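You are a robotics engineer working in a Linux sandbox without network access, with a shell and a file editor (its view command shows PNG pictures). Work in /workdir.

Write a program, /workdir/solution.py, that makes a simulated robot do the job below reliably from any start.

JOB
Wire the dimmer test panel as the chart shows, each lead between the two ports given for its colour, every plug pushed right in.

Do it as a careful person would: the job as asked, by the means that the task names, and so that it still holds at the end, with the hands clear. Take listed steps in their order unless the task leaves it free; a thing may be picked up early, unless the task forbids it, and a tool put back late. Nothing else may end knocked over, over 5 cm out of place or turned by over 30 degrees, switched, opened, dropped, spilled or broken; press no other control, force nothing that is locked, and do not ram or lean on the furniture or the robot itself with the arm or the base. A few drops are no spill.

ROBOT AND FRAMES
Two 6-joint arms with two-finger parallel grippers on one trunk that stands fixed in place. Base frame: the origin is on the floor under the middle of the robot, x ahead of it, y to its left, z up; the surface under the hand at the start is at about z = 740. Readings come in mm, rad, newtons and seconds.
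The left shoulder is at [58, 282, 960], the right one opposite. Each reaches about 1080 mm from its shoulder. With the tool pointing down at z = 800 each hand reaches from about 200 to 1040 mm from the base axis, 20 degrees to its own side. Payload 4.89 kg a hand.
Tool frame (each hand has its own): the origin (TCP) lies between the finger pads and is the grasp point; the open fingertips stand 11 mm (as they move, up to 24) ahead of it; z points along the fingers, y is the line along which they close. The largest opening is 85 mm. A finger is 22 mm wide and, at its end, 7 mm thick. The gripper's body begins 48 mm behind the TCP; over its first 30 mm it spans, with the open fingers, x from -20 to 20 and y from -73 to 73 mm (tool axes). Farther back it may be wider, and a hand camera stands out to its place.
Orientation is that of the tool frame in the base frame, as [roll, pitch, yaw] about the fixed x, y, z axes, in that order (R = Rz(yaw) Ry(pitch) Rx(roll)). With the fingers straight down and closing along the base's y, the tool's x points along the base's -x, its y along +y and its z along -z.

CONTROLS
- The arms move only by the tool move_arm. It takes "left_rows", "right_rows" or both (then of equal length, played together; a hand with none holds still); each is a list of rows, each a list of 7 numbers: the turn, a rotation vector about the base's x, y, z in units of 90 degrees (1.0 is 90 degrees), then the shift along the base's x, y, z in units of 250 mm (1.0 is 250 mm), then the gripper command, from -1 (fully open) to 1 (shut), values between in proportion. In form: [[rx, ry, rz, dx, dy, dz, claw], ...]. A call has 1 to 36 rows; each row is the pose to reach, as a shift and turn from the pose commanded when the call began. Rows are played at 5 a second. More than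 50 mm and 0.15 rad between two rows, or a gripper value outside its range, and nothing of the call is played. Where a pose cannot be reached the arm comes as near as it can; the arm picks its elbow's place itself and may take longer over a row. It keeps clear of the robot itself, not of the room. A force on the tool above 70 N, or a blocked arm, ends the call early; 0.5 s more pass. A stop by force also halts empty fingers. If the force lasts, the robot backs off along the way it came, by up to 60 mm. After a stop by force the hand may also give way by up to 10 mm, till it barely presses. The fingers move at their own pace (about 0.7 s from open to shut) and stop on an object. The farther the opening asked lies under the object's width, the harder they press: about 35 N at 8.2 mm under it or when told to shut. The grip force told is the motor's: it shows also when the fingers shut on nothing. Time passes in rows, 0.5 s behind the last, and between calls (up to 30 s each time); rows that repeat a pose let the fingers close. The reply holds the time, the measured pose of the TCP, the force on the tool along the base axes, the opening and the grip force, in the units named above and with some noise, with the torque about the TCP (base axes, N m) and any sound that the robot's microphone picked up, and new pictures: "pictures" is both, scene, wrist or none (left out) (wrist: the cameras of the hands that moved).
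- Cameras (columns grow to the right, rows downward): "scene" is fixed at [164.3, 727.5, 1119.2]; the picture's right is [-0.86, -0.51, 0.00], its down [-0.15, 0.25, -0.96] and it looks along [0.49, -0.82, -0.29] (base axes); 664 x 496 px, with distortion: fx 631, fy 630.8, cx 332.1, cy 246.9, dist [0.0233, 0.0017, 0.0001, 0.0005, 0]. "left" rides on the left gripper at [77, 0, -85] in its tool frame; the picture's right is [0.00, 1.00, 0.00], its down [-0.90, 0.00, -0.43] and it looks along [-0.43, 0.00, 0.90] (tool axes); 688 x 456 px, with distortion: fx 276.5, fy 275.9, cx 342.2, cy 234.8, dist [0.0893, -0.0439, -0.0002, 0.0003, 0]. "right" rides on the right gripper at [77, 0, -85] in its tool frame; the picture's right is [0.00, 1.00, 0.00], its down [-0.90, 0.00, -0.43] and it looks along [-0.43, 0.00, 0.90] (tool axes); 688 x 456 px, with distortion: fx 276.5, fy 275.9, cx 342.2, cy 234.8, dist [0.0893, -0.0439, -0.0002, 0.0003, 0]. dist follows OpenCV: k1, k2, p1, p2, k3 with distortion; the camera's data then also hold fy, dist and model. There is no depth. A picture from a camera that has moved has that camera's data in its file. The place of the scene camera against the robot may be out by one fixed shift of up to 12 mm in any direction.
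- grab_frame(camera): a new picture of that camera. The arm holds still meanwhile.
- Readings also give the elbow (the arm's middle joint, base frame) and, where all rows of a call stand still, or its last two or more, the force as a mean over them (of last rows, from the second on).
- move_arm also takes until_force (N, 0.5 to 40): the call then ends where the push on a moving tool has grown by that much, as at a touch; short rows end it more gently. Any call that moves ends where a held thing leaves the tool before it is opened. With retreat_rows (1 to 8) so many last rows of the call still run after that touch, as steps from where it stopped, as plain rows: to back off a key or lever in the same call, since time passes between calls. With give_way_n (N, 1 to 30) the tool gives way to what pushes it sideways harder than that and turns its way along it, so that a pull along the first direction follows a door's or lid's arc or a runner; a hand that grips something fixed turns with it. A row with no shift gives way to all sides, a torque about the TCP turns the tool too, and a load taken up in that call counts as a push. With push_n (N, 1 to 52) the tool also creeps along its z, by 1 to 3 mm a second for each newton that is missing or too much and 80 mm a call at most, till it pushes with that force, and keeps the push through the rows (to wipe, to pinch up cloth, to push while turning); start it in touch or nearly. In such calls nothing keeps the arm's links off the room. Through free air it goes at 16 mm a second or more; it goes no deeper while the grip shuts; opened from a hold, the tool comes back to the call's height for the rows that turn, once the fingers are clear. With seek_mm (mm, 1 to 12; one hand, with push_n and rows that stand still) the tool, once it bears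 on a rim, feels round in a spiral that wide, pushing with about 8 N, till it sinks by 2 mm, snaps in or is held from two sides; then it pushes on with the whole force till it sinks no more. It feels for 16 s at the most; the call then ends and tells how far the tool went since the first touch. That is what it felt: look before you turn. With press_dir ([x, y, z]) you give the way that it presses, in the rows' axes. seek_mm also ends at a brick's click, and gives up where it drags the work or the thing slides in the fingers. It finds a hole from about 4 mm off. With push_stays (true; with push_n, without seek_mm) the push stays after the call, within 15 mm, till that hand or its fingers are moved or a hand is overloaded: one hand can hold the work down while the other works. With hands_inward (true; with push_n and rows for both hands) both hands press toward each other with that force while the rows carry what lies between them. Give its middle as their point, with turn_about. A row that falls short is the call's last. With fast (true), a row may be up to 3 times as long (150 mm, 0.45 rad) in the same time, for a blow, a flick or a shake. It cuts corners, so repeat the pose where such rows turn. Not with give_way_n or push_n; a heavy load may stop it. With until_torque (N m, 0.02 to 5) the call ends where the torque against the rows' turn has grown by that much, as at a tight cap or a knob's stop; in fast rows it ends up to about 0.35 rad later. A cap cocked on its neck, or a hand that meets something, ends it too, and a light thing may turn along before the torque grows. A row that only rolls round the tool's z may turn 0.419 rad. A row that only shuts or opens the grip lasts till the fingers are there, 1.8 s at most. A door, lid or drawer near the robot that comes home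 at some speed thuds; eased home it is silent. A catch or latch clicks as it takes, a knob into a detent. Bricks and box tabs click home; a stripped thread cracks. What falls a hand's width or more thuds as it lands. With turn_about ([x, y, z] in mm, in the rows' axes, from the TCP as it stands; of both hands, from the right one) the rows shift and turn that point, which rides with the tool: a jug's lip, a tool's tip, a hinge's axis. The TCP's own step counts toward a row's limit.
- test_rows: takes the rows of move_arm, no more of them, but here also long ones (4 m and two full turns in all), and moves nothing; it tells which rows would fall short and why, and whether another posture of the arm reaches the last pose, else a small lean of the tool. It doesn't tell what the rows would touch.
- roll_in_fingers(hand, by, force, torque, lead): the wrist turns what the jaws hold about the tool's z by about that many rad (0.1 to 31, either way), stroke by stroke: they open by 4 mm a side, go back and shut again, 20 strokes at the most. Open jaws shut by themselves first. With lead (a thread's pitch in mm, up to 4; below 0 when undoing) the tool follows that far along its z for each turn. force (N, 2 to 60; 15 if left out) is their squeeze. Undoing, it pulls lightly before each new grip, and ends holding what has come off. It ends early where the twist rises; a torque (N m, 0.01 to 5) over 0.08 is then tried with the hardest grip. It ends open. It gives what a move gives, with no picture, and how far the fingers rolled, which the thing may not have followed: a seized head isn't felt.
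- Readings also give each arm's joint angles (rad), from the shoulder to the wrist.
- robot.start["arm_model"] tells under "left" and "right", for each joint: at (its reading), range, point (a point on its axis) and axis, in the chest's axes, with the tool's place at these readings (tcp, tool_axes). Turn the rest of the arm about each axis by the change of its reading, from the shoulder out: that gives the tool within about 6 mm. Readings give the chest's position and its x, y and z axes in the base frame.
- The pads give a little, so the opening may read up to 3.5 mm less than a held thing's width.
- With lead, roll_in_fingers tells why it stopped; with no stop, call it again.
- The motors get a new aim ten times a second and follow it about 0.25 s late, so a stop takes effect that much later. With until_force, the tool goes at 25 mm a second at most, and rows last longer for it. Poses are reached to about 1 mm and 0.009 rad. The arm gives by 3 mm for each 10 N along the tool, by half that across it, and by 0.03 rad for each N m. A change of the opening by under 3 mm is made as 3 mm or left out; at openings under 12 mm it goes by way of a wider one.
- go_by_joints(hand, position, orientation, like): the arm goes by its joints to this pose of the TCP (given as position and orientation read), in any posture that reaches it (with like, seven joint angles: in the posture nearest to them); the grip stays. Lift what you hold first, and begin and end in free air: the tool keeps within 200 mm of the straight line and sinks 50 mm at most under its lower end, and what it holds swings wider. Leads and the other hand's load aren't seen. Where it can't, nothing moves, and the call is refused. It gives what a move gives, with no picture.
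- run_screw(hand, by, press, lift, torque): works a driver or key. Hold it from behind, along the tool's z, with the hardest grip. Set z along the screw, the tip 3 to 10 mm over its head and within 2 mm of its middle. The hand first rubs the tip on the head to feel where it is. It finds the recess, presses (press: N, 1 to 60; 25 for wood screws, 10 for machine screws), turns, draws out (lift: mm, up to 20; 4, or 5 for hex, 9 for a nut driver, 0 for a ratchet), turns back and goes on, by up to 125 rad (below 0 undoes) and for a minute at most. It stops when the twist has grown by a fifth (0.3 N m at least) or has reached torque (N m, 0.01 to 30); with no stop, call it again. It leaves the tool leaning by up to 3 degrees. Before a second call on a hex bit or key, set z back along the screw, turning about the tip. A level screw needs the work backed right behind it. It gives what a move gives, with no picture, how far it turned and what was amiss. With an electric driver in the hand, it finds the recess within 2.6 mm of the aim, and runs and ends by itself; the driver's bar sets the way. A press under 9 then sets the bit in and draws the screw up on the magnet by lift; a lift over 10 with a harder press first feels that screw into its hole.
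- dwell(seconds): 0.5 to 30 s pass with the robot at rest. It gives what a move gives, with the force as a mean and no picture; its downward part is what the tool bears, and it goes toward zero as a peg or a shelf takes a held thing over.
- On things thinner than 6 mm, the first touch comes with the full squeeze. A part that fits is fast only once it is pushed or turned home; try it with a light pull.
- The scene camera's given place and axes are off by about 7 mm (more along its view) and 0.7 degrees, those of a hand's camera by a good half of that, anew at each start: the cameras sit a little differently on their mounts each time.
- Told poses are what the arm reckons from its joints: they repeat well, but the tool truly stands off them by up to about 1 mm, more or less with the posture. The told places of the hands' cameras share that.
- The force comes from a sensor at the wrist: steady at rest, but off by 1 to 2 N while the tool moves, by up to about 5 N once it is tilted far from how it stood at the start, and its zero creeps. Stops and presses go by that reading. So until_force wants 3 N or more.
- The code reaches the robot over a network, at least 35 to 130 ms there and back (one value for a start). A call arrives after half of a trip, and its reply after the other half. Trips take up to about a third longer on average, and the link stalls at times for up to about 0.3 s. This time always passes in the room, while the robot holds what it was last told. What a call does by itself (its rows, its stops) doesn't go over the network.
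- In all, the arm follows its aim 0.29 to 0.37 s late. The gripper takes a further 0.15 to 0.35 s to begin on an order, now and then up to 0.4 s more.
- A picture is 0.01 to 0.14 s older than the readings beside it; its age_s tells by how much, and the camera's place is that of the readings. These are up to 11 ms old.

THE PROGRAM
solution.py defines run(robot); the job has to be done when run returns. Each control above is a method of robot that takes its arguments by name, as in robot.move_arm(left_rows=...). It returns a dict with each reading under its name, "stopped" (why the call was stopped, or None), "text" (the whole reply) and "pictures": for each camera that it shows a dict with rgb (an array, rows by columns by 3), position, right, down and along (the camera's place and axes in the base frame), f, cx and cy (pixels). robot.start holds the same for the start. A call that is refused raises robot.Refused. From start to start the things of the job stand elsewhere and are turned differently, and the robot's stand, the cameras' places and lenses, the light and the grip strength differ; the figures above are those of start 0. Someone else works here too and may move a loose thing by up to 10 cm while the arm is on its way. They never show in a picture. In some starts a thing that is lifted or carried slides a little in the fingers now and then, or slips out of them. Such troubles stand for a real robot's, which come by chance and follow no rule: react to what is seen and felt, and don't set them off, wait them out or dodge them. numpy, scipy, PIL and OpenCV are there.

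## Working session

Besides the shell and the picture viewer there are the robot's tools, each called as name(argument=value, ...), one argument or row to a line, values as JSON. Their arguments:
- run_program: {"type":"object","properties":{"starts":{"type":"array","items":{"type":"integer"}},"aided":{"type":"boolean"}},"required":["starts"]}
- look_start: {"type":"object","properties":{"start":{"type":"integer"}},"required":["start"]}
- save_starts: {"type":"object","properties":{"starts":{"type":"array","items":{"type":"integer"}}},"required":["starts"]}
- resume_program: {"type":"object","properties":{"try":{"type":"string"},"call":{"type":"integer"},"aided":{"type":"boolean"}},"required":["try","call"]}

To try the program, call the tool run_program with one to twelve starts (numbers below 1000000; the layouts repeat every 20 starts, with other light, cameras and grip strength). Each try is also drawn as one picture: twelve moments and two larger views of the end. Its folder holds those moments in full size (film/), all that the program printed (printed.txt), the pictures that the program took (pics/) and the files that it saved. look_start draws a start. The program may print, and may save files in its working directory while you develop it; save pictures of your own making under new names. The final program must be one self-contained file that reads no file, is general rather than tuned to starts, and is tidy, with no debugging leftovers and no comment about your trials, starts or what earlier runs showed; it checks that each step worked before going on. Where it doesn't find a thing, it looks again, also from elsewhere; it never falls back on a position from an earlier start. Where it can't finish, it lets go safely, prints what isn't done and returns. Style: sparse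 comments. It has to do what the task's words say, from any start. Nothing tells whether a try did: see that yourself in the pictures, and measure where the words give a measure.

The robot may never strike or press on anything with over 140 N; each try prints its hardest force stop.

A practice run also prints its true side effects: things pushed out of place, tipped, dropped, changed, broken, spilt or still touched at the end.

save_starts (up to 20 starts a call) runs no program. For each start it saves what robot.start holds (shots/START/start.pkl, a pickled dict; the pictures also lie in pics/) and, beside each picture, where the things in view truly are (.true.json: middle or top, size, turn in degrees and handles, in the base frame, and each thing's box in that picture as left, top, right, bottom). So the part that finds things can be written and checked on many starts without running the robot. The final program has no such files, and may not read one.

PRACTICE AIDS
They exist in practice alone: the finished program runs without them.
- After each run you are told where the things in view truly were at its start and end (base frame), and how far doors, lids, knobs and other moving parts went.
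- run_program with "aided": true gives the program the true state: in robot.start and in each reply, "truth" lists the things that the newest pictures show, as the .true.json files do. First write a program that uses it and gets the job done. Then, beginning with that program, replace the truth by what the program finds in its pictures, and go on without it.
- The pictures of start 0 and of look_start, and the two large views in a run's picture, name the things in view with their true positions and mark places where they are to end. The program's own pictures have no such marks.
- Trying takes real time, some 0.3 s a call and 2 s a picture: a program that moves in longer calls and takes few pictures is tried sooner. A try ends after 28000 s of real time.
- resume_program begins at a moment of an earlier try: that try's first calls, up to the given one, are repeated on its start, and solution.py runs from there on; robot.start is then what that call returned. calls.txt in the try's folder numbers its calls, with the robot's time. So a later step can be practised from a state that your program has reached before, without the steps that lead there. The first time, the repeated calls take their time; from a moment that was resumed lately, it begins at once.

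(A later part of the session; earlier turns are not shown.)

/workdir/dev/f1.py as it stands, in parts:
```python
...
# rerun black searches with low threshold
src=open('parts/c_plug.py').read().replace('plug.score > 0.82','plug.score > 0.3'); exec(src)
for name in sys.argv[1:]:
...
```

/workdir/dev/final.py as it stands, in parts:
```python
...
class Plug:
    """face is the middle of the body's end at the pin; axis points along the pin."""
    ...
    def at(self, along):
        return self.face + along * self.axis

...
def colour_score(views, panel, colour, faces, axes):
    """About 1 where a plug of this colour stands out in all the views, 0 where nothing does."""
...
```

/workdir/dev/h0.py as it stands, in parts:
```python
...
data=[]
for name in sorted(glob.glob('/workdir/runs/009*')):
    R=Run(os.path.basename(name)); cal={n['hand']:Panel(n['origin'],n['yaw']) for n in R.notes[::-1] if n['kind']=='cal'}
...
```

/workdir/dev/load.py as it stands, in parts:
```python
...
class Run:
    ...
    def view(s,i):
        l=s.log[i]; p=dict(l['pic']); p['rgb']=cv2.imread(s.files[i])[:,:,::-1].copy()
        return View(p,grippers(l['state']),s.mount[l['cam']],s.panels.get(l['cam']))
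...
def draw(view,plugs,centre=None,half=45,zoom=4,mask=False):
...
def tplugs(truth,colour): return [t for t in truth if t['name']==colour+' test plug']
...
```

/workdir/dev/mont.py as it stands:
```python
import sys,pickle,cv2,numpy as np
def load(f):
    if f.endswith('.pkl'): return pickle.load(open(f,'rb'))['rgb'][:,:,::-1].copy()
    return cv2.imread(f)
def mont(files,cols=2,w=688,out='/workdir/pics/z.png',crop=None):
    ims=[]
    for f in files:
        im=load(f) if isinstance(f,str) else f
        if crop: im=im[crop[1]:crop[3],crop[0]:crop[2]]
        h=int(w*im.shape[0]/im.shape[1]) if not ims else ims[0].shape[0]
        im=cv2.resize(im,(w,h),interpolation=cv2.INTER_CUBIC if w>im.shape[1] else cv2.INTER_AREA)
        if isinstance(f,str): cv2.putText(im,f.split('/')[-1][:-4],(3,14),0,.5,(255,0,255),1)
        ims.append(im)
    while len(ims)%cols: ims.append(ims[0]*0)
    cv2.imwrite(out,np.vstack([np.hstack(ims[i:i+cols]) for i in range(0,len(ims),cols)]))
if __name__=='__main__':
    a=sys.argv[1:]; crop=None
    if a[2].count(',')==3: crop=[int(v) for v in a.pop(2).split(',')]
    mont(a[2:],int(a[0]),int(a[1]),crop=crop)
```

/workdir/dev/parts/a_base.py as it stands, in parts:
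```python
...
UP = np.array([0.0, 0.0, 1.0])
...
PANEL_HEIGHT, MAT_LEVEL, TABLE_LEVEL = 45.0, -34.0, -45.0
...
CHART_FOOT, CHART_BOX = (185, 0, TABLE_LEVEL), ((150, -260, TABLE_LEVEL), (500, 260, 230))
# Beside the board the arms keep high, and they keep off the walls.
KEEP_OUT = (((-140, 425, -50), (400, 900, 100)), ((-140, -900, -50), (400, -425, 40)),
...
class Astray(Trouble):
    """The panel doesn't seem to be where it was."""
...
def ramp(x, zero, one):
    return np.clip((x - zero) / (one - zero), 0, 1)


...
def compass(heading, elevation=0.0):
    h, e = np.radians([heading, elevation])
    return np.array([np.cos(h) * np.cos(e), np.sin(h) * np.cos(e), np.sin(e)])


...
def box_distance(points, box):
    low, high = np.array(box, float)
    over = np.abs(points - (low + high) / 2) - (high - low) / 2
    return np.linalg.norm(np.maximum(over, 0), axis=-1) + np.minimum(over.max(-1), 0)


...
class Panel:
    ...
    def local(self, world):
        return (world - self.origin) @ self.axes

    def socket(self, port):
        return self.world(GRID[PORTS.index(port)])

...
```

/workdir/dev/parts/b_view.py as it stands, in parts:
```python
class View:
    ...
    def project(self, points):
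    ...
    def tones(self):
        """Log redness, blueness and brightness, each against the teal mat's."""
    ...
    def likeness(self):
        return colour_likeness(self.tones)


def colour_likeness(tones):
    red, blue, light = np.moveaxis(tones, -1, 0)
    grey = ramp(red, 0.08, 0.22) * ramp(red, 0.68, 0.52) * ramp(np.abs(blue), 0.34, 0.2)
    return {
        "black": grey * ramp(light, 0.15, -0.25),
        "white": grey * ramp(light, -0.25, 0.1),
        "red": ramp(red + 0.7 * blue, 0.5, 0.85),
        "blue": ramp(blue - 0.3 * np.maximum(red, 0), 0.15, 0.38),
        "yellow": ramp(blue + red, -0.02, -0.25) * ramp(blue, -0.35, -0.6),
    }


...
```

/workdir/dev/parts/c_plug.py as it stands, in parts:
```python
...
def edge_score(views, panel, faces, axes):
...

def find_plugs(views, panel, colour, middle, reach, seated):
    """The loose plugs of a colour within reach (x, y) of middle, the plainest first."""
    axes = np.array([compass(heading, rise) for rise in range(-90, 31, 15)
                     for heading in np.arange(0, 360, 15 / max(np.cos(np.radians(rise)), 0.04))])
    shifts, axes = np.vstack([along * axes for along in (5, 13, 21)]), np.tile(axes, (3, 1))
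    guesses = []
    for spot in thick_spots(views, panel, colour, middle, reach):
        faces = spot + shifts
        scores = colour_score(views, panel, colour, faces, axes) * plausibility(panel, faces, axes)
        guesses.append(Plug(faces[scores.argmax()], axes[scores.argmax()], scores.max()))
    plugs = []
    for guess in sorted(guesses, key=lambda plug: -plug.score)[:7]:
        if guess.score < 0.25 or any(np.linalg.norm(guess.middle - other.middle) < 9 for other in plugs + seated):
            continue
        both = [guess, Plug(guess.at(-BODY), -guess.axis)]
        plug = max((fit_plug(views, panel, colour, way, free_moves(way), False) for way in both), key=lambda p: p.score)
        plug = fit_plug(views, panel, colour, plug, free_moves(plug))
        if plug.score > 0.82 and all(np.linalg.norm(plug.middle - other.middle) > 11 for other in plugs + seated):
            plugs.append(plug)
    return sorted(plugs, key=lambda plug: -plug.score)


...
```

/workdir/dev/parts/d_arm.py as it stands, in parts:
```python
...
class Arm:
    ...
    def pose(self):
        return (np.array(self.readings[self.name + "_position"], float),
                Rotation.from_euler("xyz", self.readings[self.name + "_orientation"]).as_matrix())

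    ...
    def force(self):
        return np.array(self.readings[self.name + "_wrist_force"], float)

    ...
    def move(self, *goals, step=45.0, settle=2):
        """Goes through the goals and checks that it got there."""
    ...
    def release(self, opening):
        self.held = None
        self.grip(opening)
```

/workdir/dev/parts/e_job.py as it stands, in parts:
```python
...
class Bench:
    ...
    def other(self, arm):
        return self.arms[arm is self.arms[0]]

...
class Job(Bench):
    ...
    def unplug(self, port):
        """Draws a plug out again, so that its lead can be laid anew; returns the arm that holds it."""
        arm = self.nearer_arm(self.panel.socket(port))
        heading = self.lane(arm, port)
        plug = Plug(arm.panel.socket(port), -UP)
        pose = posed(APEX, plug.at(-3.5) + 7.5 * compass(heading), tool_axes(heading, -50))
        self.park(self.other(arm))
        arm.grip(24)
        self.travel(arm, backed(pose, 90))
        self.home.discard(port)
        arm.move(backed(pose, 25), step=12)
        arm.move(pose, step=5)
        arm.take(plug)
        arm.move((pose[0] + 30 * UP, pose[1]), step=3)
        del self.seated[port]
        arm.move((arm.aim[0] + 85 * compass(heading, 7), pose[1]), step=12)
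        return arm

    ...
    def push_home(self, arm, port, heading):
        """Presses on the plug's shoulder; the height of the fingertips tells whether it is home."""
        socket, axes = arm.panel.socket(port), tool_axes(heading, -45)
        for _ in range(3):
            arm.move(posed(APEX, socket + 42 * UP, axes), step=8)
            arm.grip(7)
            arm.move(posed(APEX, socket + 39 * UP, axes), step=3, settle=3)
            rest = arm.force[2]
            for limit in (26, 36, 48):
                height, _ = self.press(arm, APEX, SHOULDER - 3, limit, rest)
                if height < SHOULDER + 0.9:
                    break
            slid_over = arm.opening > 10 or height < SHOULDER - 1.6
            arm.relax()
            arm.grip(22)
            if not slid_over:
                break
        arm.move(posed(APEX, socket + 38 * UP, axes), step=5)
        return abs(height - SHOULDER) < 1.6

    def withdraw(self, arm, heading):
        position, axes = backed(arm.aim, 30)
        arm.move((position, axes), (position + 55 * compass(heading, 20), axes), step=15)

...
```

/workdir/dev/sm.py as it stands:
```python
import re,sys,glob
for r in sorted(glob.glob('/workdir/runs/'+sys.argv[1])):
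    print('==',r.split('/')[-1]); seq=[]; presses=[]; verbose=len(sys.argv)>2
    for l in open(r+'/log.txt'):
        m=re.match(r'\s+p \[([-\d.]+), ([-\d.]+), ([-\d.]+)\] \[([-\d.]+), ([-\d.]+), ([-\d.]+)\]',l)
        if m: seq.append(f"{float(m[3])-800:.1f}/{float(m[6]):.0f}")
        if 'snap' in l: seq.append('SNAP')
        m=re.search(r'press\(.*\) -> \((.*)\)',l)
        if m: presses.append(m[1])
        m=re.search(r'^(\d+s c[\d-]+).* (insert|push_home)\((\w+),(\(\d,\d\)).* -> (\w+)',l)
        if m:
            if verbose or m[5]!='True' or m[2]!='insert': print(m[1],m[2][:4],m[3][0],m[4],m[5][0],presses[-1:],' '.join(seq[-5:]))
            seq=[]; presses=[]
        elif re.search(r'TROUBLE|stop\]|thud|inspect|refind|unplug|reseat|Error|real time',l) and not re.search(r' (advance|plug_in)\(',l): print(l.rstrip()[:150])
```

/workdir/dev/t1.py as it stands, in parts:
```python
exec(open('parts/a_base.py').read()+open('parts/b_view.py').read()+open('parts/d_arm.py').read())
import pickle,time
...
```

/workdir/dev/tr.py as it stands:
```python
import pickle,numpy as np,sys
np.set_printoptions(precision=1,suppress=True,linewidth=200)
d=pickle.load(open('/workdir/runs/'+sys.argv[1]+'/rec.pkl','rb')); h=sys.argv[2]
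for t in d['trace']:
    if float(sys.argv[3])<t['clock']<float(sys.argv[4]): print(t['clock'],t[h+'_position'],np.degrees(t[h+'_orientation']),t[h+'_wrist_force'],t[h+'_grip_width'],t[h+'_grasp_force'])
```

View /tmp/a.png

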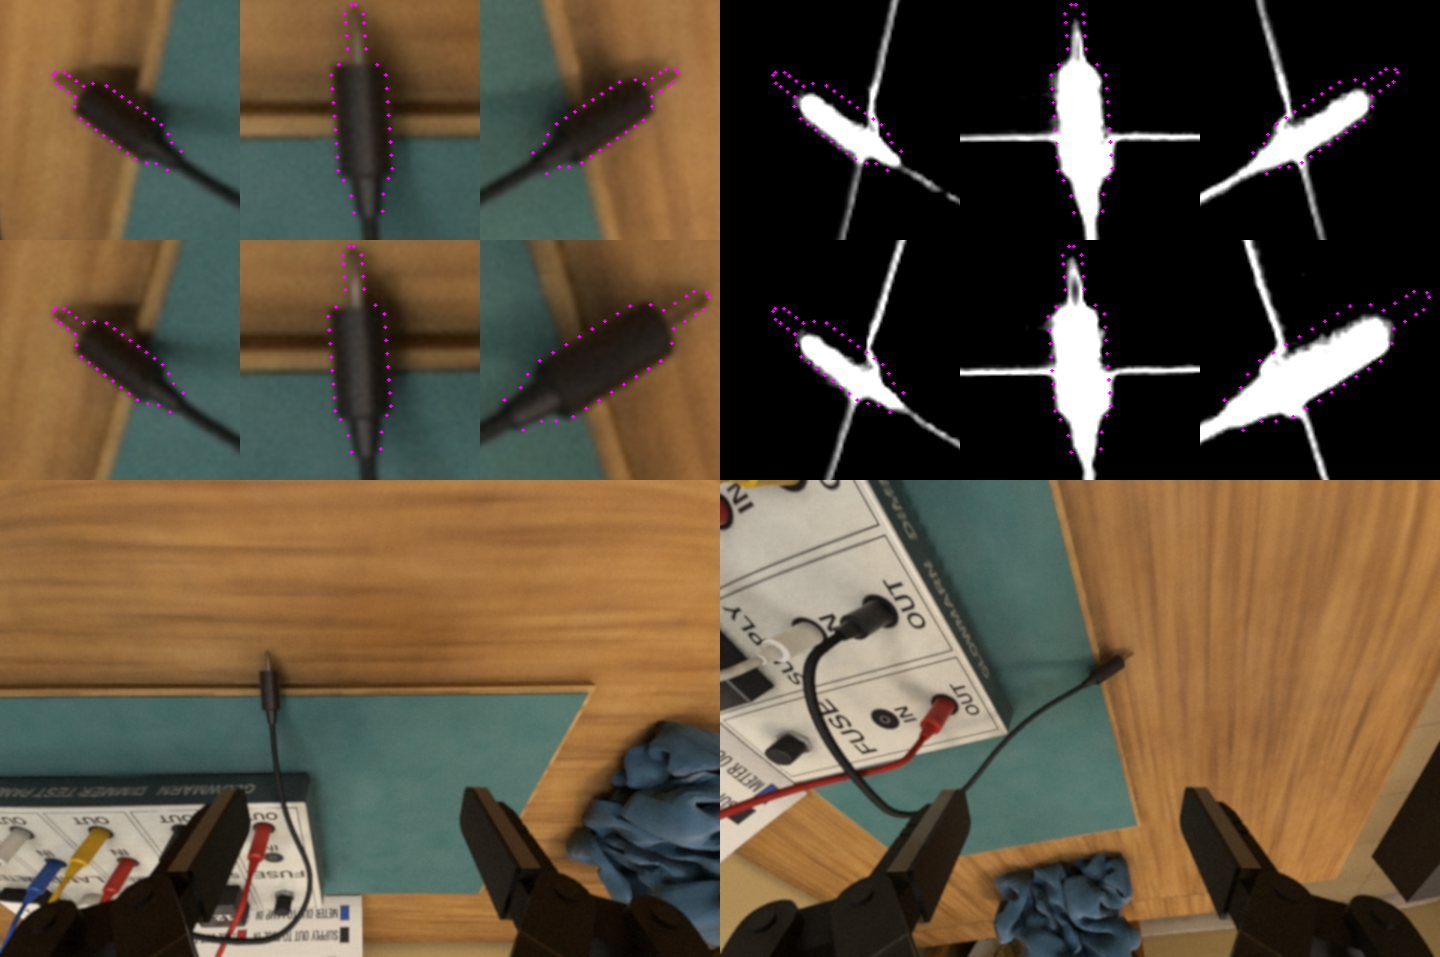

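```bash
cd /workdir/dev; cat > f3.py <<'EOF'
exec(open('load.py').read())
R=Run('013_start7'); p=Plug(np.array([455.9,149.5,752.2])+6*compass(-177,-34.7),compass(-177,-34.7))
v=R.view(68); c=v.project(p.at(-5)).round().astype(int)
print(v.tones[c[1],c[0]-12:c[0]+16:2].T)
v=R.view(67); c=v.project(p.at(-5)).round().astype(int)
print(v.tones[c[1]-16:c[1]+12:2,c[0]].T)
def newlike(tones,k):
    red, blue, light = np.moveaxis(tones, -1, 0)
    warm=k*np.clip(-light,0,1)
    return ramp(red,.08,.22)*ramp(red-warm,.68,.52)*ramp(np.maximum(blue,-blue-1.5*warm),.34,.2)*ramp(light,.15,-.25)
rows=[]
for k in (0,.15,.3):
    b=[]
    for i in (67,68,69,70,71,72):
        v=R.view(i); v.likeness['black']=newlike(v.tones,k)
        print(k,i,colour_score([v],v.panel,'black',p.face[None],p.axis[None]),end=' ')
        v.rgb=np.dstack([v.likeness['black']*255]*3); b.append(draw(v,[p],half=40,zoom=3))
    rows.append(np.hstack(b)); print()
cv2.imwrite('/tmp/a.png',np.vstack(rows))
EOF
python3 f3.py
```

```text
[[ 0.57  0.55  0.53  0.47  0.43  0.4   0.37  0.39  0.43  0.53  0.59  0.61  0.64  0.64]
 [-0.35 -0.33 -0.29 -0.17 -0.05 -0.   -0.01 -0.03 -0.08 -0.16 -0.3  -0.39 -0.46 -0.46]
 [-0.29 -0.32 -0.68 -1.05 -0.99 -0.78 -0.62 -0.65 -0.97 -1.27 -1.32 -1.02 -0.99 -0.91]]
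[[ 0.6   0.62  0.61  0.61  0.63  0.67  0.6   0.53  0.48  0.43  0.42  0.47  0.54  0.55]
 [-0.4  -0.44 -0.5  -0.47 -0.5  -0.54 -0.4  -0.19 -0.14 -0.05 -0.05 -0.1  -0.27 -0.32]
 [-0.12 -0.37 -0.64 -0.75 -1.02 -1.43 -1.51 -1.33 -1.21 -1.04 -1.07 -1.08 -0.69 -0.24]]
0 67 [0.53] 0 68 [0.87] 0 69 [0.59] 0 70 [0.53] 0 71 [0.87] 0 72 [0.67] 
0.15 67 [0.65] 0.15 68 [0.84] 0.15 69 [0.71] 0.15 70 [0.59] 0.15 71 [0.82] 0.15 72 [0.76] 
0.3 67 [0.64] 0.3 68 [0.63] 0.3 69 [0.66] 0.3 70 [0.58] 0.3 71 [0.65] 0.3 72 [0.66] 
```

View /tmp/a.png

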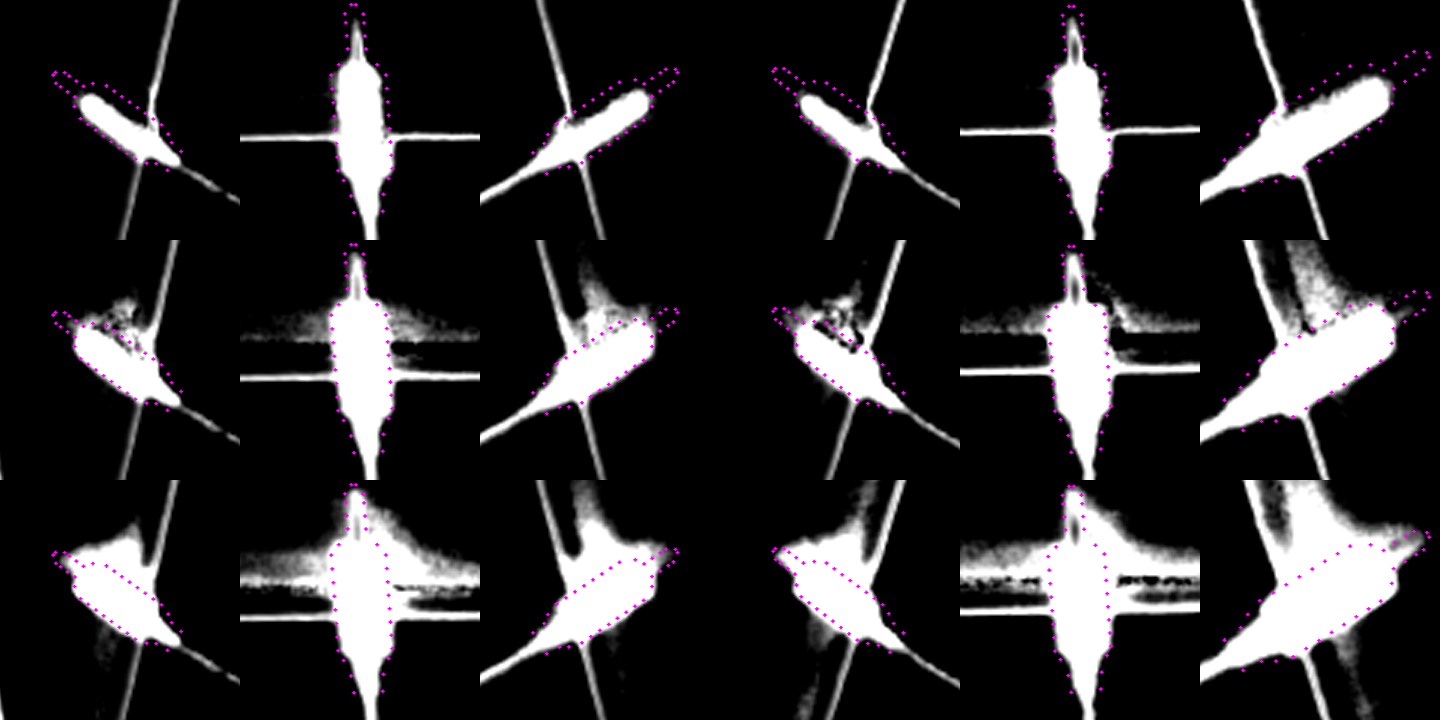

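```bash
cd /workdir/dev; cat > f4.py <<'EOF'
exec(open('load.py').read())
import re
exec(re.sub(r'plug.score > 0.\d+ and','plug.score > 0.45 and',open('parts/c_plug.py').read()))
K=float(sys.argv[1])
def newlike(tones,k):
    red, blue, light = np.moveaxis(tones, -1, 0)
    warm=k*np.clip(-light,0,1)
    return ramp(red,.08,.22)*ramp(red-warm,.68,.52)*ramp(np.maximum(blue,-blue-1.5*warm),.34,.2)*ramp(light,.15,-.25)
D=[]
for name in sorted(glob.glob('/workdir/runs/01[23]*'))+sorted(glob.glob('/workdir/runs/009*')):
    R=Run(os.path.basename(name)); k=0
    for n in R.notes:
        if n['kind']=='spot' and n['colour']=='black':
            k+=1
            if k>(13 if name.endswith(('013_start7','013_start23','013_start9')) else 5): break
            views=[R.view(i) for i in range(n['n']-n['count'],n['n'])]; panel=views[0].panel
            if K:
                for v in views: v.likeness['black']=newlike(v.tones,K)
            found=find_plugs(views,panel,'black',n['middle'],n['reach'],[Plug(panel.socket(p),-UP) for p in n['seated']])
            truth=sum((R.log[i]['truth'] or [] for i in range(n['n']-n['count'],n['n'])),[])
            T=np.array([t['centre'] for t in tplugs(truth,'black')]+[(0,0,0)])
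            for p in found:
                err=np.linalg.norm(T-p.at(-6),axis=1).min()
                D.append(dict(run=os.path.basename(name),n=n['n'],err=err,score=p.score,edge=edge_score(views,panel,p.face[None],p.axis[None])[0],local=panel.local(p.middle),axis=p.axis,per=[colour_score([v],panel,'black',p.face[None],p.axis[None])[0] for v in views],d=np.linalg.norm(p.middle-n['middle']),plug=(p.face,p.axis),count=n['count']))
pickle.dump(D,open(f'cand{K}.pkl','wb'))
EOF
(OMP_NUM_THREADS=1 python3 f4.py 0 &  OMP_NUM_THREADS=1 python3 f4.py 0.08; wait) 2>&1 | tail -5; cat > f5.py <<'EOF'
exec(open('load.py').read())
for K in (0.0,0.08):
    D=pickle.load(open(f'cand{K}.pkl','rb'))
    T=[d for d in D if d['err']<4]; F=[d for d in D if d['err']>=4]
    print('K',K,len(T),len(F)); print(' true',np.percentile([d['score'] for d in T],[0,2,5,10,25,50]),np.percentile([d['edge'] for d in T],[0,2,5,10,25,50]))
    print(' false',np.percentile([d['score'] for d in F],[50,75,90,95,98,100]),np.percentile([d['edge'] for d in F],[50,75,90,95,98,100]))
    far=[d for d in F if box_distance(d['local'],((-54,-165,-45),(400,165,200)))>22]
    for d in sorted(far,key=lambda d:-d['score'])[:8]: print('   far',d['run'],d['n'],round(d['err']),d['score'].__round__(2),d['edge'].round(2),d['local'].round())
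    for d in sorted(T,key=lambda d:d['score'])[:5]: print('   low',d['run'],d['n'],d['score'].__round__(2),d['edge'].round(2),d['local'].round(),round(d['d']))
EOF
python3 f5.py
```

```text
K 0.0 122 529
 true [0.62 0.68 0.73 0.77 0.83 0.95] [0.37 0.39 0.39 0.4  0.42 0.46]
 false [0.54 0.6  0.68 0.73 0.8  0.9 ] [0.37 0.42 0.47 0.54 0.62 0.86]
   far 009_start17 75 35 0.68 0.42 [-83.  91.   2.]
   far 009_start10 75 140 0.61 0.43 [ 28. 193.  60.]
   far 013_start9 97 14 0.61 0.35 [-128.  146.  -24.]
   far 009_start15 75 142 0.6 0.42 [ 36. 196.  57.]
   far 009_start1 78 137 0.6 0.43 [ 22. 196.  61.]
   far 009_start1 83 110 0.59 0.45 [-93.  74.  40.]
   far 009_start15 80 168 0.59 0.32 [-50. 224.  42.]
   far 009_start17 75 148 0.58 0.33 [-47. 227.  43.]
   low 013_start7 76 0.62 0.43 [-137.  147.  -29.] 162
   low 013_start23 79 0.66 0.47 [-137.  145.  -29.] 160
   low 013_start9 82 0.68 0.48 [-136.  145.  -29.] 161
   low 013_start9 79 0.68 0.45 [-136.  145.  -28.] 160
   low 013_start8 70 0.72 0.44 [-136.  143.  -29.] 73
K 0.08 124 541
 true [0.75 0.81 0.82 0.83 0.87 0.95] [0.36 0.38 0.39 0.4  0.42 0.45]
 false [0.54 0.6  0.68 0.73 0.79 0.9 ] [0.37 0.43 0.52 0.61 0.81 1.  ]
   far 009_start17 75 35 0.68 0.42 [-83.  91.   2.]
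   far 009_start10 75 140 0.61 0.43 [ 28. 193.  60.]
   far 009_start15 75 142 0.6 0.42 [ 36. 196.  57.]
   far 009_start1 78 137 0.6 0.43 [ 22. 196.  61.]
   far 013_start5 76 276 0.6 0.49 [ 11. 359.  23.]
   far 013_start9 88 383 0.6 0.51 [133. 406.  43.]
   far 013_start9 88 96 0.59 0.39 [-86. 144.  37.]
   far 009_start1 22 584 0.59 0.38 [ 167. -318.   77.]
   low 013_start7 76 0.75 0.43 [-137.  147.  -29.] 162
   low 013_start23 79 0.8 0.47 [-137.  145.  -29.] 160
   low 013_start11 73 0.81 0.42 [-136.  143.  -29.] 72
   low 013_start8 70 0.81 0.44 [-136.  143.  -28.] 72
   low 013_start7 88 0.81 0.36 [-137.  147.  -29.] 2
```

```bash
cd /workdir/dev; python3 tr.py 013_start8 left 1030 1058 | cut -c1-150; python3 tr.py 013_start7 left 925 950 | cut -c1-150; python3 - <<'EOF'
exec(open('load.py').read())
D=pickle.load(open('cand0.08.pkl','rb'))
F=[d for d in D if d['err']>=4 and d['score']>.76]
for d in sorted(F,key=lambda d:-d['score']): print(d['run'],d['n'],round(d['err']),round(d['score'],2),d['edge'].round(2),d['local'].round(),np.round(d['per'],2))
R=Run('013_start8'); cv2.imwrite('/tmp/a.png',np.vstack([np.hstack([cv2.imread(R.files[i]) for i in r]) for r in ((106,108),(116,117))]))
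EOF
```

```text
1031.4 [449.6, 399.3, 1050.7] [179.9   0.  179.8] [-0.3, -0.2, 0.2] 85.2 0.0
1033.8 [449.6, 399.4, 1050.7] [179.9   0.  179.8] [-0.1, -0.3, 0.0] 23.6 0.0
1036.8 [486.2, 66.1, 870.6] [ 179.9   49.8 -179.7] [-0.5, -1.3, 0.2] 23.6 0.0
1039.0 [535.7, 66.2, 828.6] [ 179.9   49.7 -179.7] [-0.6, -2.6, 1.2] 23.6 0.0
1041.1 [555.4, 65.9, 812.2] [ 179.9   49.7 -179.7] [-0.4, -2.4, 1.0] 23.6 0.2
1042.6 [555.4, 66.1, 812.3] [ 179.9   49.8 -179.7] [-0.7, -1.4, 0.6] 12.4 39.7
1045.9 [556.2, 64.9, 841.5] [-179.8   49.2 -179.8] [2.3, -7.1, -15.4] 12.4 39.9
1048.6 [472.2, 64.6, 852.4] [-179.5   49.5 -179.4] [2.9, -4.8, -16.2] 12.4 40.0
1051.7 [479.5, 65.9, 1099.4] [ 179.8    4.  -179.9] [0.0, 0.4, -0.3] 0.0 32.2
1053.8 [479.5, 65.8, 1099.3] [ 179.7    4.  -179.9] [0.2, 0.9, 0.2] 0.0 32.8
1055.0 [479.5, 65.8, 1099.3] [ 179.7    4.  -179.9] [-0.2, 0.5, -0.3] 0.0 32.4
1056.5 [479.5, 65.8, 1099.3] [ 179.7    4.  -179.9] [0.1, 0.4, -0.1] 0.0 31.9
926.1 [487.2, 67.8, 869.5] [180.   50.1 179.8] [-2.4, 1.3, -0.8] 23.8 0.0
928.4 [537.5, 67.3, 827.7] [180.   50.1 179.8] [-2.3, 0.0, -0.3] 23.8 0.1
930.6 [556.0, 67.2, 811.7] [180.   50.1 179.8] [-2.8, -0.1, -0.5] 23.8 0.0
932.1 [556.0, 67.2, 811.7] [180.   50.1 179.8] [-2.5, -0.1, -0.5] 12.1 28.4
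935.3 [556.1, 67.5, 842.3] [180.   50.1 179.8] [-3.4, 0.5, -1.2] 12.1 28.5
938.0 [472.1, 67.8, 851.8] [180.   50.1 179.8] [-2.3, -0.2, -1.6] 12.1 28.9
946.0 [368.9, 95.9, 890.9] [-176.3    5.7 -179.4] [-1.4, 0.3, -0.3] 12.1 29.0
948.9 [473.9, 88.8, 821.1] [-140.2   42.6 -158.5] [-3.5, 0.0, -1.0] 12.1 29.0
013_start23 76 8 0.9 0.58 [-17.  53.  12.] [0.9 0.  0. ]
013_start9 82 180 0.84 0.36 [151.  79.  -2.] [0.   0.84 0.  ]
013_start9 88 135 0.84 0.45 [ 75. 132.  72.] [0.   0.   0.86]
013_start7 79 133 0.84 0.45 [ 73. 133.  69.] [0.   0.   0.84]
013_start23 82 133 0.82 0.53 [ 74. 133.  69.] [0.35 0.   0.85]
013_start12 76 17 0.82 0.49 [-30.  81.  21.] [0.82 0.   0.  ]
013_start5 76 10 0.81 0.54 [-27.  74.  20.] [0.81 0.   0.  ]
013_start9 76 17 0.81 0.65 [-16.  49.  11.] [0.81 0.   0.  ]
013_start23 79 174 0.8 0.37 [144.  77.   1.] [0.  0.8 0. ]
013_start9 76 72 0.8 0.53 [36. 99. 24.] [0.8 0.  0. ]
013_start4 76 15 0.79 0.65 [-18.  52.  12.] [0.79 0.   0.  ]
013_start11 73 97 0.79 0.56 [ 46. 110.  45.] [0.  0.  0.8]
013_start6 73 9 0.79 0.59 [-27.  73.  19.] [0.79 0.   0.  ]
013_start11 68 158 0.79 0.56 [ 44. 112.  45.] [0.   0.   0.81]
009_start19 84 11 0.79 0.26 [-71. 103. -17.] [0.69 0.73 0.  ]
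013_start7 73 12 0.79 0.53 [-28.  76.  20.] [0.79 0.   0.  ]
```

View /tmp/a.png

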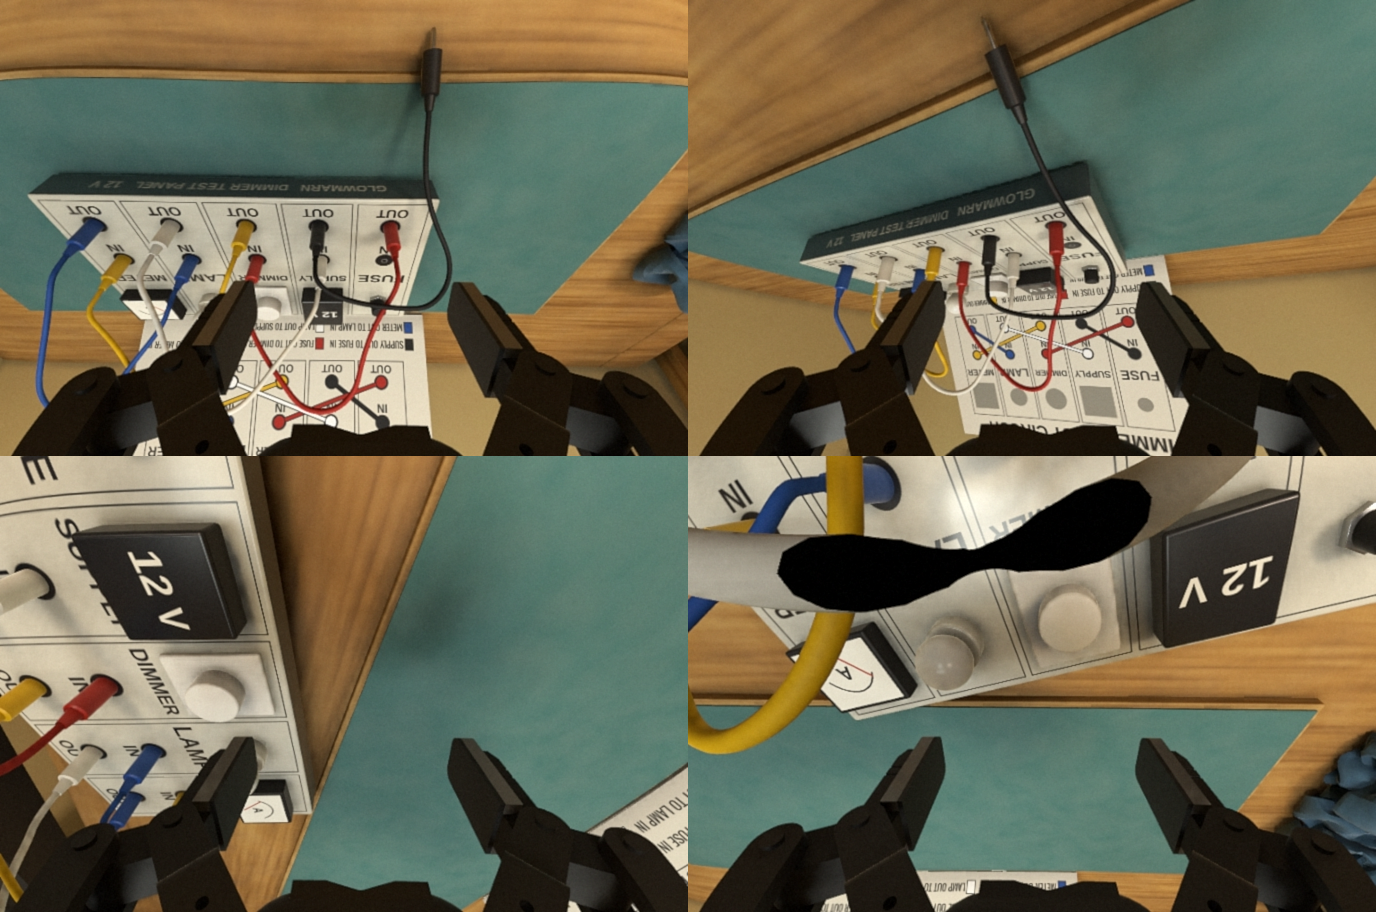

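```bash
cd /workdir/dev; python3 - <<'EOF'
exec(open('load.py').read())
D=pickle.load(open('cand0.08.pkl','rb'))
for d in D: d['s2']=sorted(d['per'])[-2]
T=[d for d in D if d['err']<4]; F=[d for d in D if d['err']>=4 and d['s2']>.35]
print(np.percentile([d['s2'] for d in T],[0,2,5,10,25,50]))
for d in sorted(F,key=lambda d:-d['score'])[:12]: print(d['run'],d['n'],round(d['err']),round(d['score'],2),d['edge'].round(2),d['local'].round(),np.round(d['per'],2))
EOF
for s in 9 11 12; do python3 sm.py "013_start$s" | grep -v ' inse\| push . (.,.) T'| cut -c1-150; done; grep -h 'plug_heights' ../runs/013_start{2,4,5,6,9,11,12}/log.txt | cut -d'>' -f2
```

```text
[0.67 0.72 0.75 0.77 0.81 0.86]
009_start19 84 11 0.79 0.26 [-71. 103. -17.] [0.69 0.73 0.  ]
009_start3 70 83 0.76 0.49 [63. 82. 12.] [0.5  0.64 0.75]
009_start1 22 372 0.75 0.38 [  72. -131.   14.] [0.71 0.   0.67]
013_start11 22 372 0.73 0.36 [  71. -133.   14.] [0.68 0.   0.67]
013_start6 22 372 0.73 0.37 [  69. -133.   17.] [0.72 0.   0.63]
013_start4 22 374 0.73 0.39 [  70. -134.   15.] [0.7  0.   0.65]
012_start19 22 375 0.73 0.35 [  72. -134.   14.] [0.69 0.   0.66]
013_start9 79 67 0.72 0.38 [ 17. 122.   9.] [0.52 0.66 0.68]
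012_start17 22 372 0.72 0.37 [  71. -132.   14.] [0.69 0.   0.63]
013_start7 70 109 0.71 0.43 [ 49. 139.  28.] [0.   0.78 0.54]
013_start9 79 200 0.71 0.47 [  72. -119.    9.] [0.74 0.64 0.54]
012_start3 22 377 0.7 0.34 [  71. -136.   14.] [0.67 0.   0.63]
== 013_start9
968s c345-425 p70-109 pick(black) TROUBLE the black plug isn't to be found
1001s c425-447 p109-119 inspect() -> ()
1023s c447-455 p119-119 unplug((0,1)) -> left
1279s c546-568 p146-156 inspect() -> ()
real time 2728 cpu 124
== 013_start11
948s c349-418 p70-103 pick(black) TROUBLE the panel seems to have moved
972s c421-433 p103-109 refind_panel(left) -> None
996s c433-446 p109-115 refind_panel(right) -> None
1177s c446-520 p115-151 pick(black) TROUBLE the black plug isn't to be found
1211s c520-542 p151-161 inspect() -> ()
1232s c542-550 p161-161 unplug((0,1)) -> left
1381s c599-621 p167-177 inspect() -> ()
real time 2815 cpu 139
== 013_start12
805s c333-364 p70-85 pick(black) TROUBLE the panel seems to have moved
836s c370-382 p85-91 refind_panel(left) -> None
858s c382-395 p91-97 refind_panel(right) -> None
1023s c395-463 p97-130 pick(black) TROUBLE the black plug isn't to be found
1056s c463-485 p130-140 inspect() -> ()
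1077s c485-493 p140-140 unplug((0,1)) -> left
1221s c542-564 p146-156 inspect() -> ()
real time 2530 cpu 121
 00:0.2 12:0.0 14:0.2 02:0.2 13:0.0 04:0.2 03:0.2 11:0.5 01:-0.2 10:0.0
 00:-0.5 12:-0.5 14:-0.2 02:0.0 13:-0.8 04:-0.2 03:-0.2 11:0.0 01:-0.8 10:-0.8
 00:0.2 12:0.0 14:0.2 02:0.2 13:-0.2 04:0.2 03:0.2 11:0.2 01:-0.2 10:-0.2
 00:0.0 12:-0.2 14:0.0 02:0.0 13:-0.5 04:-0.2 03:0.0 11:0.0 01:-0.5 10:-0.5
 00:0.2 12:-0.2 14:0.2 02:0.2 13:-0.5 04:-0.2 03:0.2 11:0.2 01:-0.5
 00:0.2 12:0.0 14:0.2 02:0.2 13:-0.2 04:-0.2 03:0.2 11:0.2 01:-0.5 10:-0.5
 00:0.0 12:-0.5 14:0.0 02:0.0 13:-0.5 04:0.0 03:0.0 11:0.0 01:-0.8
 00:0.2 12:-0.5 14:0.0 02:0.0 13:-0.5 04:0.0 03:0.0 11:0.2 01:-0.8 10:-0.5
 00:-0.5 12:-0.2 14:0.5 02:0.2 13:-0.5 04:0.5 03:0.2 11:0.0 01:-0.5
 00:-0.2 12:-0.2 14:0.5 02:0.2 13:-0.2 04:0.2 03:0.2 11:0.0 01:-0.5 10:-0.5
```

```bash
cd /workdir/dev; cat > ed.py <<'EOF'
def sub(p,a,b):
    s=open(p).read(); assert s.count(a)==1,(a,s.count(a)); open(p,'w').write(s.replace(a,b))
def between(p,a,b,new):
    s=open(p).read(); i=s.index(a); j=s.index(b,i); open(p,'w').write(s[:i]+new+s[j:])
D='parts/d_arm.py'; E='parts/e_job.py'; A='parts/a_base.py'; B='parts/b_view.py'; C='parts/c_plug.py'
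EOF
python3 - <<'EOF'
exec(open('ed.py').read())
between(B,'    grey = ramp(red, 0.08','        "red": ramp','''
    def grey(tint):
        return ramp(red, 0.08, 0.22) * ramp(red - tint, 0.68, 0.52) * ramp(np.maximum(blue, -blue - 1.5 * tint), 0.34, 0.2)

    return {
        # The wood's colour bleeds into dark things.
        "black": grey(0.08 * ramp(light, 0, -1)) * ramp(light, 0.15, -0.25),
        "white": grey(0) * ramp(light, -0.25, 0.1),
''')
sub(C,'''        if plug.score > 0.82 and all(np.linalg.norm(plug.middle - other.middle) > 11 for other in plugs + seated):
''','''        if convincing(views, panel, colour, plug) and all(
                np.linalg.norm(plug.middle - other.middle) > 11 for other in plugs + seated):
''')
sub(C,'''def find_plugs(''','''def convincing(views, panel, colour, plug):
    """A plug has to show in two views, and more plainly on the panel and the chart, which have its colour too."""
    shown = sum(colour_score([view], panel, colour, plug.face[None], plug.axis[None])[0] > 0.4 for view in views)
    return shown >= 2 and plug.score > (0.82 if box_distance(panel.local(plug.middle), COLOURFUL_BOX) < 0 else 0.7)


def find_plugs(''')
sub(A,'''# Beside the board''','''COLOURFUL_BOX = ((-60, -175, TABLE_LEVEL), (500, 175, 300))
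# Beside the board''')
sub(E,'''        arm.move((pose[0] + 30 * UP, pose[1]), step=3)
        del self.seated[port]
''','''        rest = arm.force[2]
        arm.move((pose[0] + 20 * UP, pose[1]), step=3)
        if rest - arm.force[2] > 5:
            arm.move(pose, step=3)
            arm.release(22)
            self.withdraw(arm, heading)
            raise Astray("the plug sits so tight that the panel comes with it")
        del self.seated[port]
        arm.move((pose[0] + 30 * UP, pose[1]), step=5)
''')
EOF
cat > f6.py <<'EOF'
exec(open('load.py').read())
for name in sys.argv[1:]:
    R=Run(name); k=0; out=[]
    for n in R.notes:
        if n['kind']=='spot':
            k+=1
            if k>23: break
            views=[R.view(i) for i in range(n['n']-n['count'],n['n'])]; panel=views[0].panel; c=n['colour']
            found=find_plugs(views,panel,c,n['middle'],n['reach'],[Plug(panel.socket(p),-UP) for p in n['seated']])
            truth=sum((R.log[i]['truth'] or [] for i in range(n['n']-n['count'],n['n'])),[])
            T=np.array([t['centre'] for t in tplugs(truth,c)]+[(0,0,0)])
            out.append(c[:3]+':'+','.join(f"{p.score:.2f}"+('' if np.linalg.norm(T-p.at(-6),axis=1).min()<4 else f'!{panel.local(p.middle).round()}') for p in found))
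    print(name,' '.join(out))
EOF
(OMP_NUM_THREADS=1 python3 f6.py 013_start7 013_start23 013_start2 013_start11 &  OMP_NUM_THREADS=1 python3 f6.py 013_start8 013_start9 013_start12 012_start17; wait) 2>&1
```

```text
013_start8 bla:1.00,0.95 red: blu: yel:1.00,0.97 whi:1.01,1.01 bla: red:1.02,1.02 blu:1.02,1.02 yel: whi: red:1.02,1.02 red:1.03 yel:1.02,1.02 yel:0.92 blu:1.02,1.02 blu:0.93 whi:1.00,0.99 whi:0.99 bla:0.99,0.93 bla:0.81 bla:0.83 bla:0.94,0.74![-125.  144.  -19.] bla:0.79
013_start9 bla:0.99,0.97 red: blu: yel:1.01,1.00 whi:1.02,1.01 bla: red:1.02,1.02 blu:1.02,1.02 yel: whi: red:1.02,1.02 red:1.03 yel:1.03,1.02 yel:0.98 yel:0.99 blu:1.02,1.02 blu:0.94 whi:1.01,1.01 whi:0.99 bla:0.98,0.91 bla:0.85 bla:0.83 bla:0.82
013_start12 bla:0.99,0.96 red: blu: yel:1.00,0.95 whi:1.01,1.01 bla: red:1.02,1.02 blu:1.02,1.02 yel: whi: red:1.02,1.02 red:1.03 yel:1.02,1.02 yel:1.00 yel:1.03 blu:1.02,1.02 blu:0.95 whi:1.00,1.00 whi:1.01 bla:0.97,0.92 bla:0.83 bla:0.85 bla:0.75
012_start17 bla:1.00,0.99 red: blu: yel:1.01,0.98 whi:1.01,1.01 bla: red:1.02,1.02 blu:1.01,1.01 yel: whi: red:1.02,1.02 red:1.03 yel:1.02,1.02,0.71![103. 229. -24.] yel:1.02,0.99 yel:1.02 blu:1.02,1.02 blu:0.95 whi:1.00,0.99 whi:0.99 bla:0.99,0.96 bla:0.87
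013_start7 bla:1.00,0.94 red: blu: yel:0.99,0.98 whi:1.01,0.99 bla: red:1.02,1.02 blu:1.02,1.02 yel: whi: red:1.03,1.02 red:1.03 yel:1.02,1.02 yel:0.92 blu:1.02,1.02 blu:0.95 whi:1.02,1.01 whi:1.00 bla:0.98,0.90 bla:0.82 bla:0.84 bla:0.75 bla:
013_start23 bla:0.99,0.95 red: blu: yel:1.01,0.98 whi:1.01,1.01 bla: red:1.02,1.02 blu:1.01,1.01 yel: whi: red:1.03,1.02 red:1.03 yel:1.02,1.02 yel:0.98 yel:1.00 blu:1.02,1.02 blu:0.92 whi:1.01,1.00 whi:0.98 bla:0.99,0.92 bla:0.85 bla:0.85 bla:0.80
013_start2 bla:1.00,0.97 red: blu: yel:1.02,1.00 whi:1.01,1.00 bla: red:1.02,1.02 blu:1.02,1.02 yel: whi: red:1.02,1.02 red:1.03 yel:1.03,1.02 yel:1.02 yel:1.02 blu:1.02,1.02 blu:0.94 whi:1.01,0.99 whi:0.99 bla:0.99,0.92 bla:0.85 bla:0.87
013_start11 bla:1.01,0.97 red: blu: yel:1.00,0.96 whi:1.01,1.00 bla: red:1.02,1.02 blu:1.02,1.02 yel: whi: red:1.03,1.02 red:1.03 yel:1.02,1.02 yel:1.00 yel:1.02 blu:1.02,1.02 blu:0.95 whi:1.01,1.01 whi:1.00 bla:0.98,0.92 bla:0.81 bla:0.84 bla:0.76
```

```bash
cd /workdir/dev; python3 sm.py '013_start8' | head -n 8 | cut -c1-140; python3 tr.py 013_start8 left 318 345 | cut -c1-120; echo; python3 sm.py '013*' | grep -c ' push '; python3 sm.py '013*' | grep ' push ' | awk '{print $7}' | tr -d "[]'" | sort | tr '\n' ' '; grep -h ' insert(' ../runs/013*/log.txt | awk '{print $NF}' | sort | uniq -c; grep -h ' measure(' ../runs/013*/log.txt | wc -l; grep -hA1 ' measure(' ../runs/013*/log.txt | grep held | sed 's/.*s\([01]\.[0-9]*\) err.*/\1/' | sort | head -n 8 | tr '\n' ' '
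```

```text
== 013_start8
154s c63-74 inse r (0,0) F ['-9.8,21.5'] 21.9/2 17.8/6 16.0/16 15.2/20 15.1/21
175s c75-87 push r (0,0) T ['25.4,26.9'] 39.6/15 SNAP 35.7/18 35.4/25 35.3/27
311s c137-147 inse l (1,4) F ['-9.2,21.4'] 22.5/6 22.2/7 18.1/11 16.7/18 16.0/22
   [stop] 329.3 stopped in row 4 (left hand): the held thing left the tool; the commanded pose is now the measured one
333s c148-160 push l (1,4) T ['26.1,30.8'] 39.7/16 SNAP 35.7/19 35.6/25 35.9/31
396s c179-190 inse r (0,2) F ['-9.6,21.5'] 21.8/5 17.5/10 15.9/18 15.1/20 14.9/22
418s c191-203 push r (0,2) T ['25.5,26.8'] 39.1/16 37.8/22 SNAP 35.3/25 35.3/27
319.3 [611.1, -125.4, 843.2] [ 179.7   45.1 -180. ] [0.0, -1.7, 2.0] 7.8 0.1
320.8 [611.1, -125.5, 840.1] [ 179.8   45.3 -179.9] [-0.7, -0.6, 6.2] 7.8 0.1
322.2 [611.2, -125.9, 839.7] [ 180.    45.9 -179.7] [-1.3, 0.7, 16.2] 7.8 0.0
323.7 [611.3, -125.9, 835.7] [ 179.9   45.9 -179.7] [-1.9, 2.1, 19.2] 8.1 0.4
325.2 [611.2, -125.9, 835.6] [-180.    46.2 -179.6] [-1.9, 2.7, 24.7] 8.1 1.2
327.5 [611.0, -125.7, 835.9] [-179.7   46.4 -179.2] [-4.5, 11.2, 31.4] 4.7 14.0
329.3 [611.1, -125.4, 835.9] [ 180.    45.1 -179.8] [-0.4, -1.1, 3.6] 5.9 0.1
330.9 [611.1, -125.4, 835.9] [ 180.    45.1 -179.8] [-0.5, -1.4, 1.2] 22.0 0.2
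332.6 [610.9, -125.2, 848.3] [ 180.    45.1 -179.8] [-0.8, -1.3, 1.1] 22.0 0.0
335.1 [538.8, -125.5, 888.1] [ 180.    45.1 -179.8] [-0.2, -1.2, 0.1] 22.0 0.0
337.2 [538.8, -125.5, 888.1] [ 180.    45.1 -179.8] [0.0, -0.9, 0.6] 84.9 0.1
341.4 [520.6, 109.1, 1003.1] [-179.9   -0.1  105. ] [-0.2, 0.2, -0.3] 84.9 0.1
344.8 [499.6, 14.7, 863.4] [179.9  12.1 179.9] [-0.4, -0.4, 0.2] 84.9 0.1

15
24.7,27.2 24.9,27.8 25.2,26.4 25.4,26.4 25.4,26.9 25.5,26.8 25.5,26.9 25.5,49.4 25.6,26.6 25.6,28.6 25.7,26.5 25.8,26.2 25.8,27.5 25.8,27.9 26.1,30.8      15 False
     89 True
104
0.60 0.67 0.69 0.69 0.69 0.70 0.70 0.71 
```

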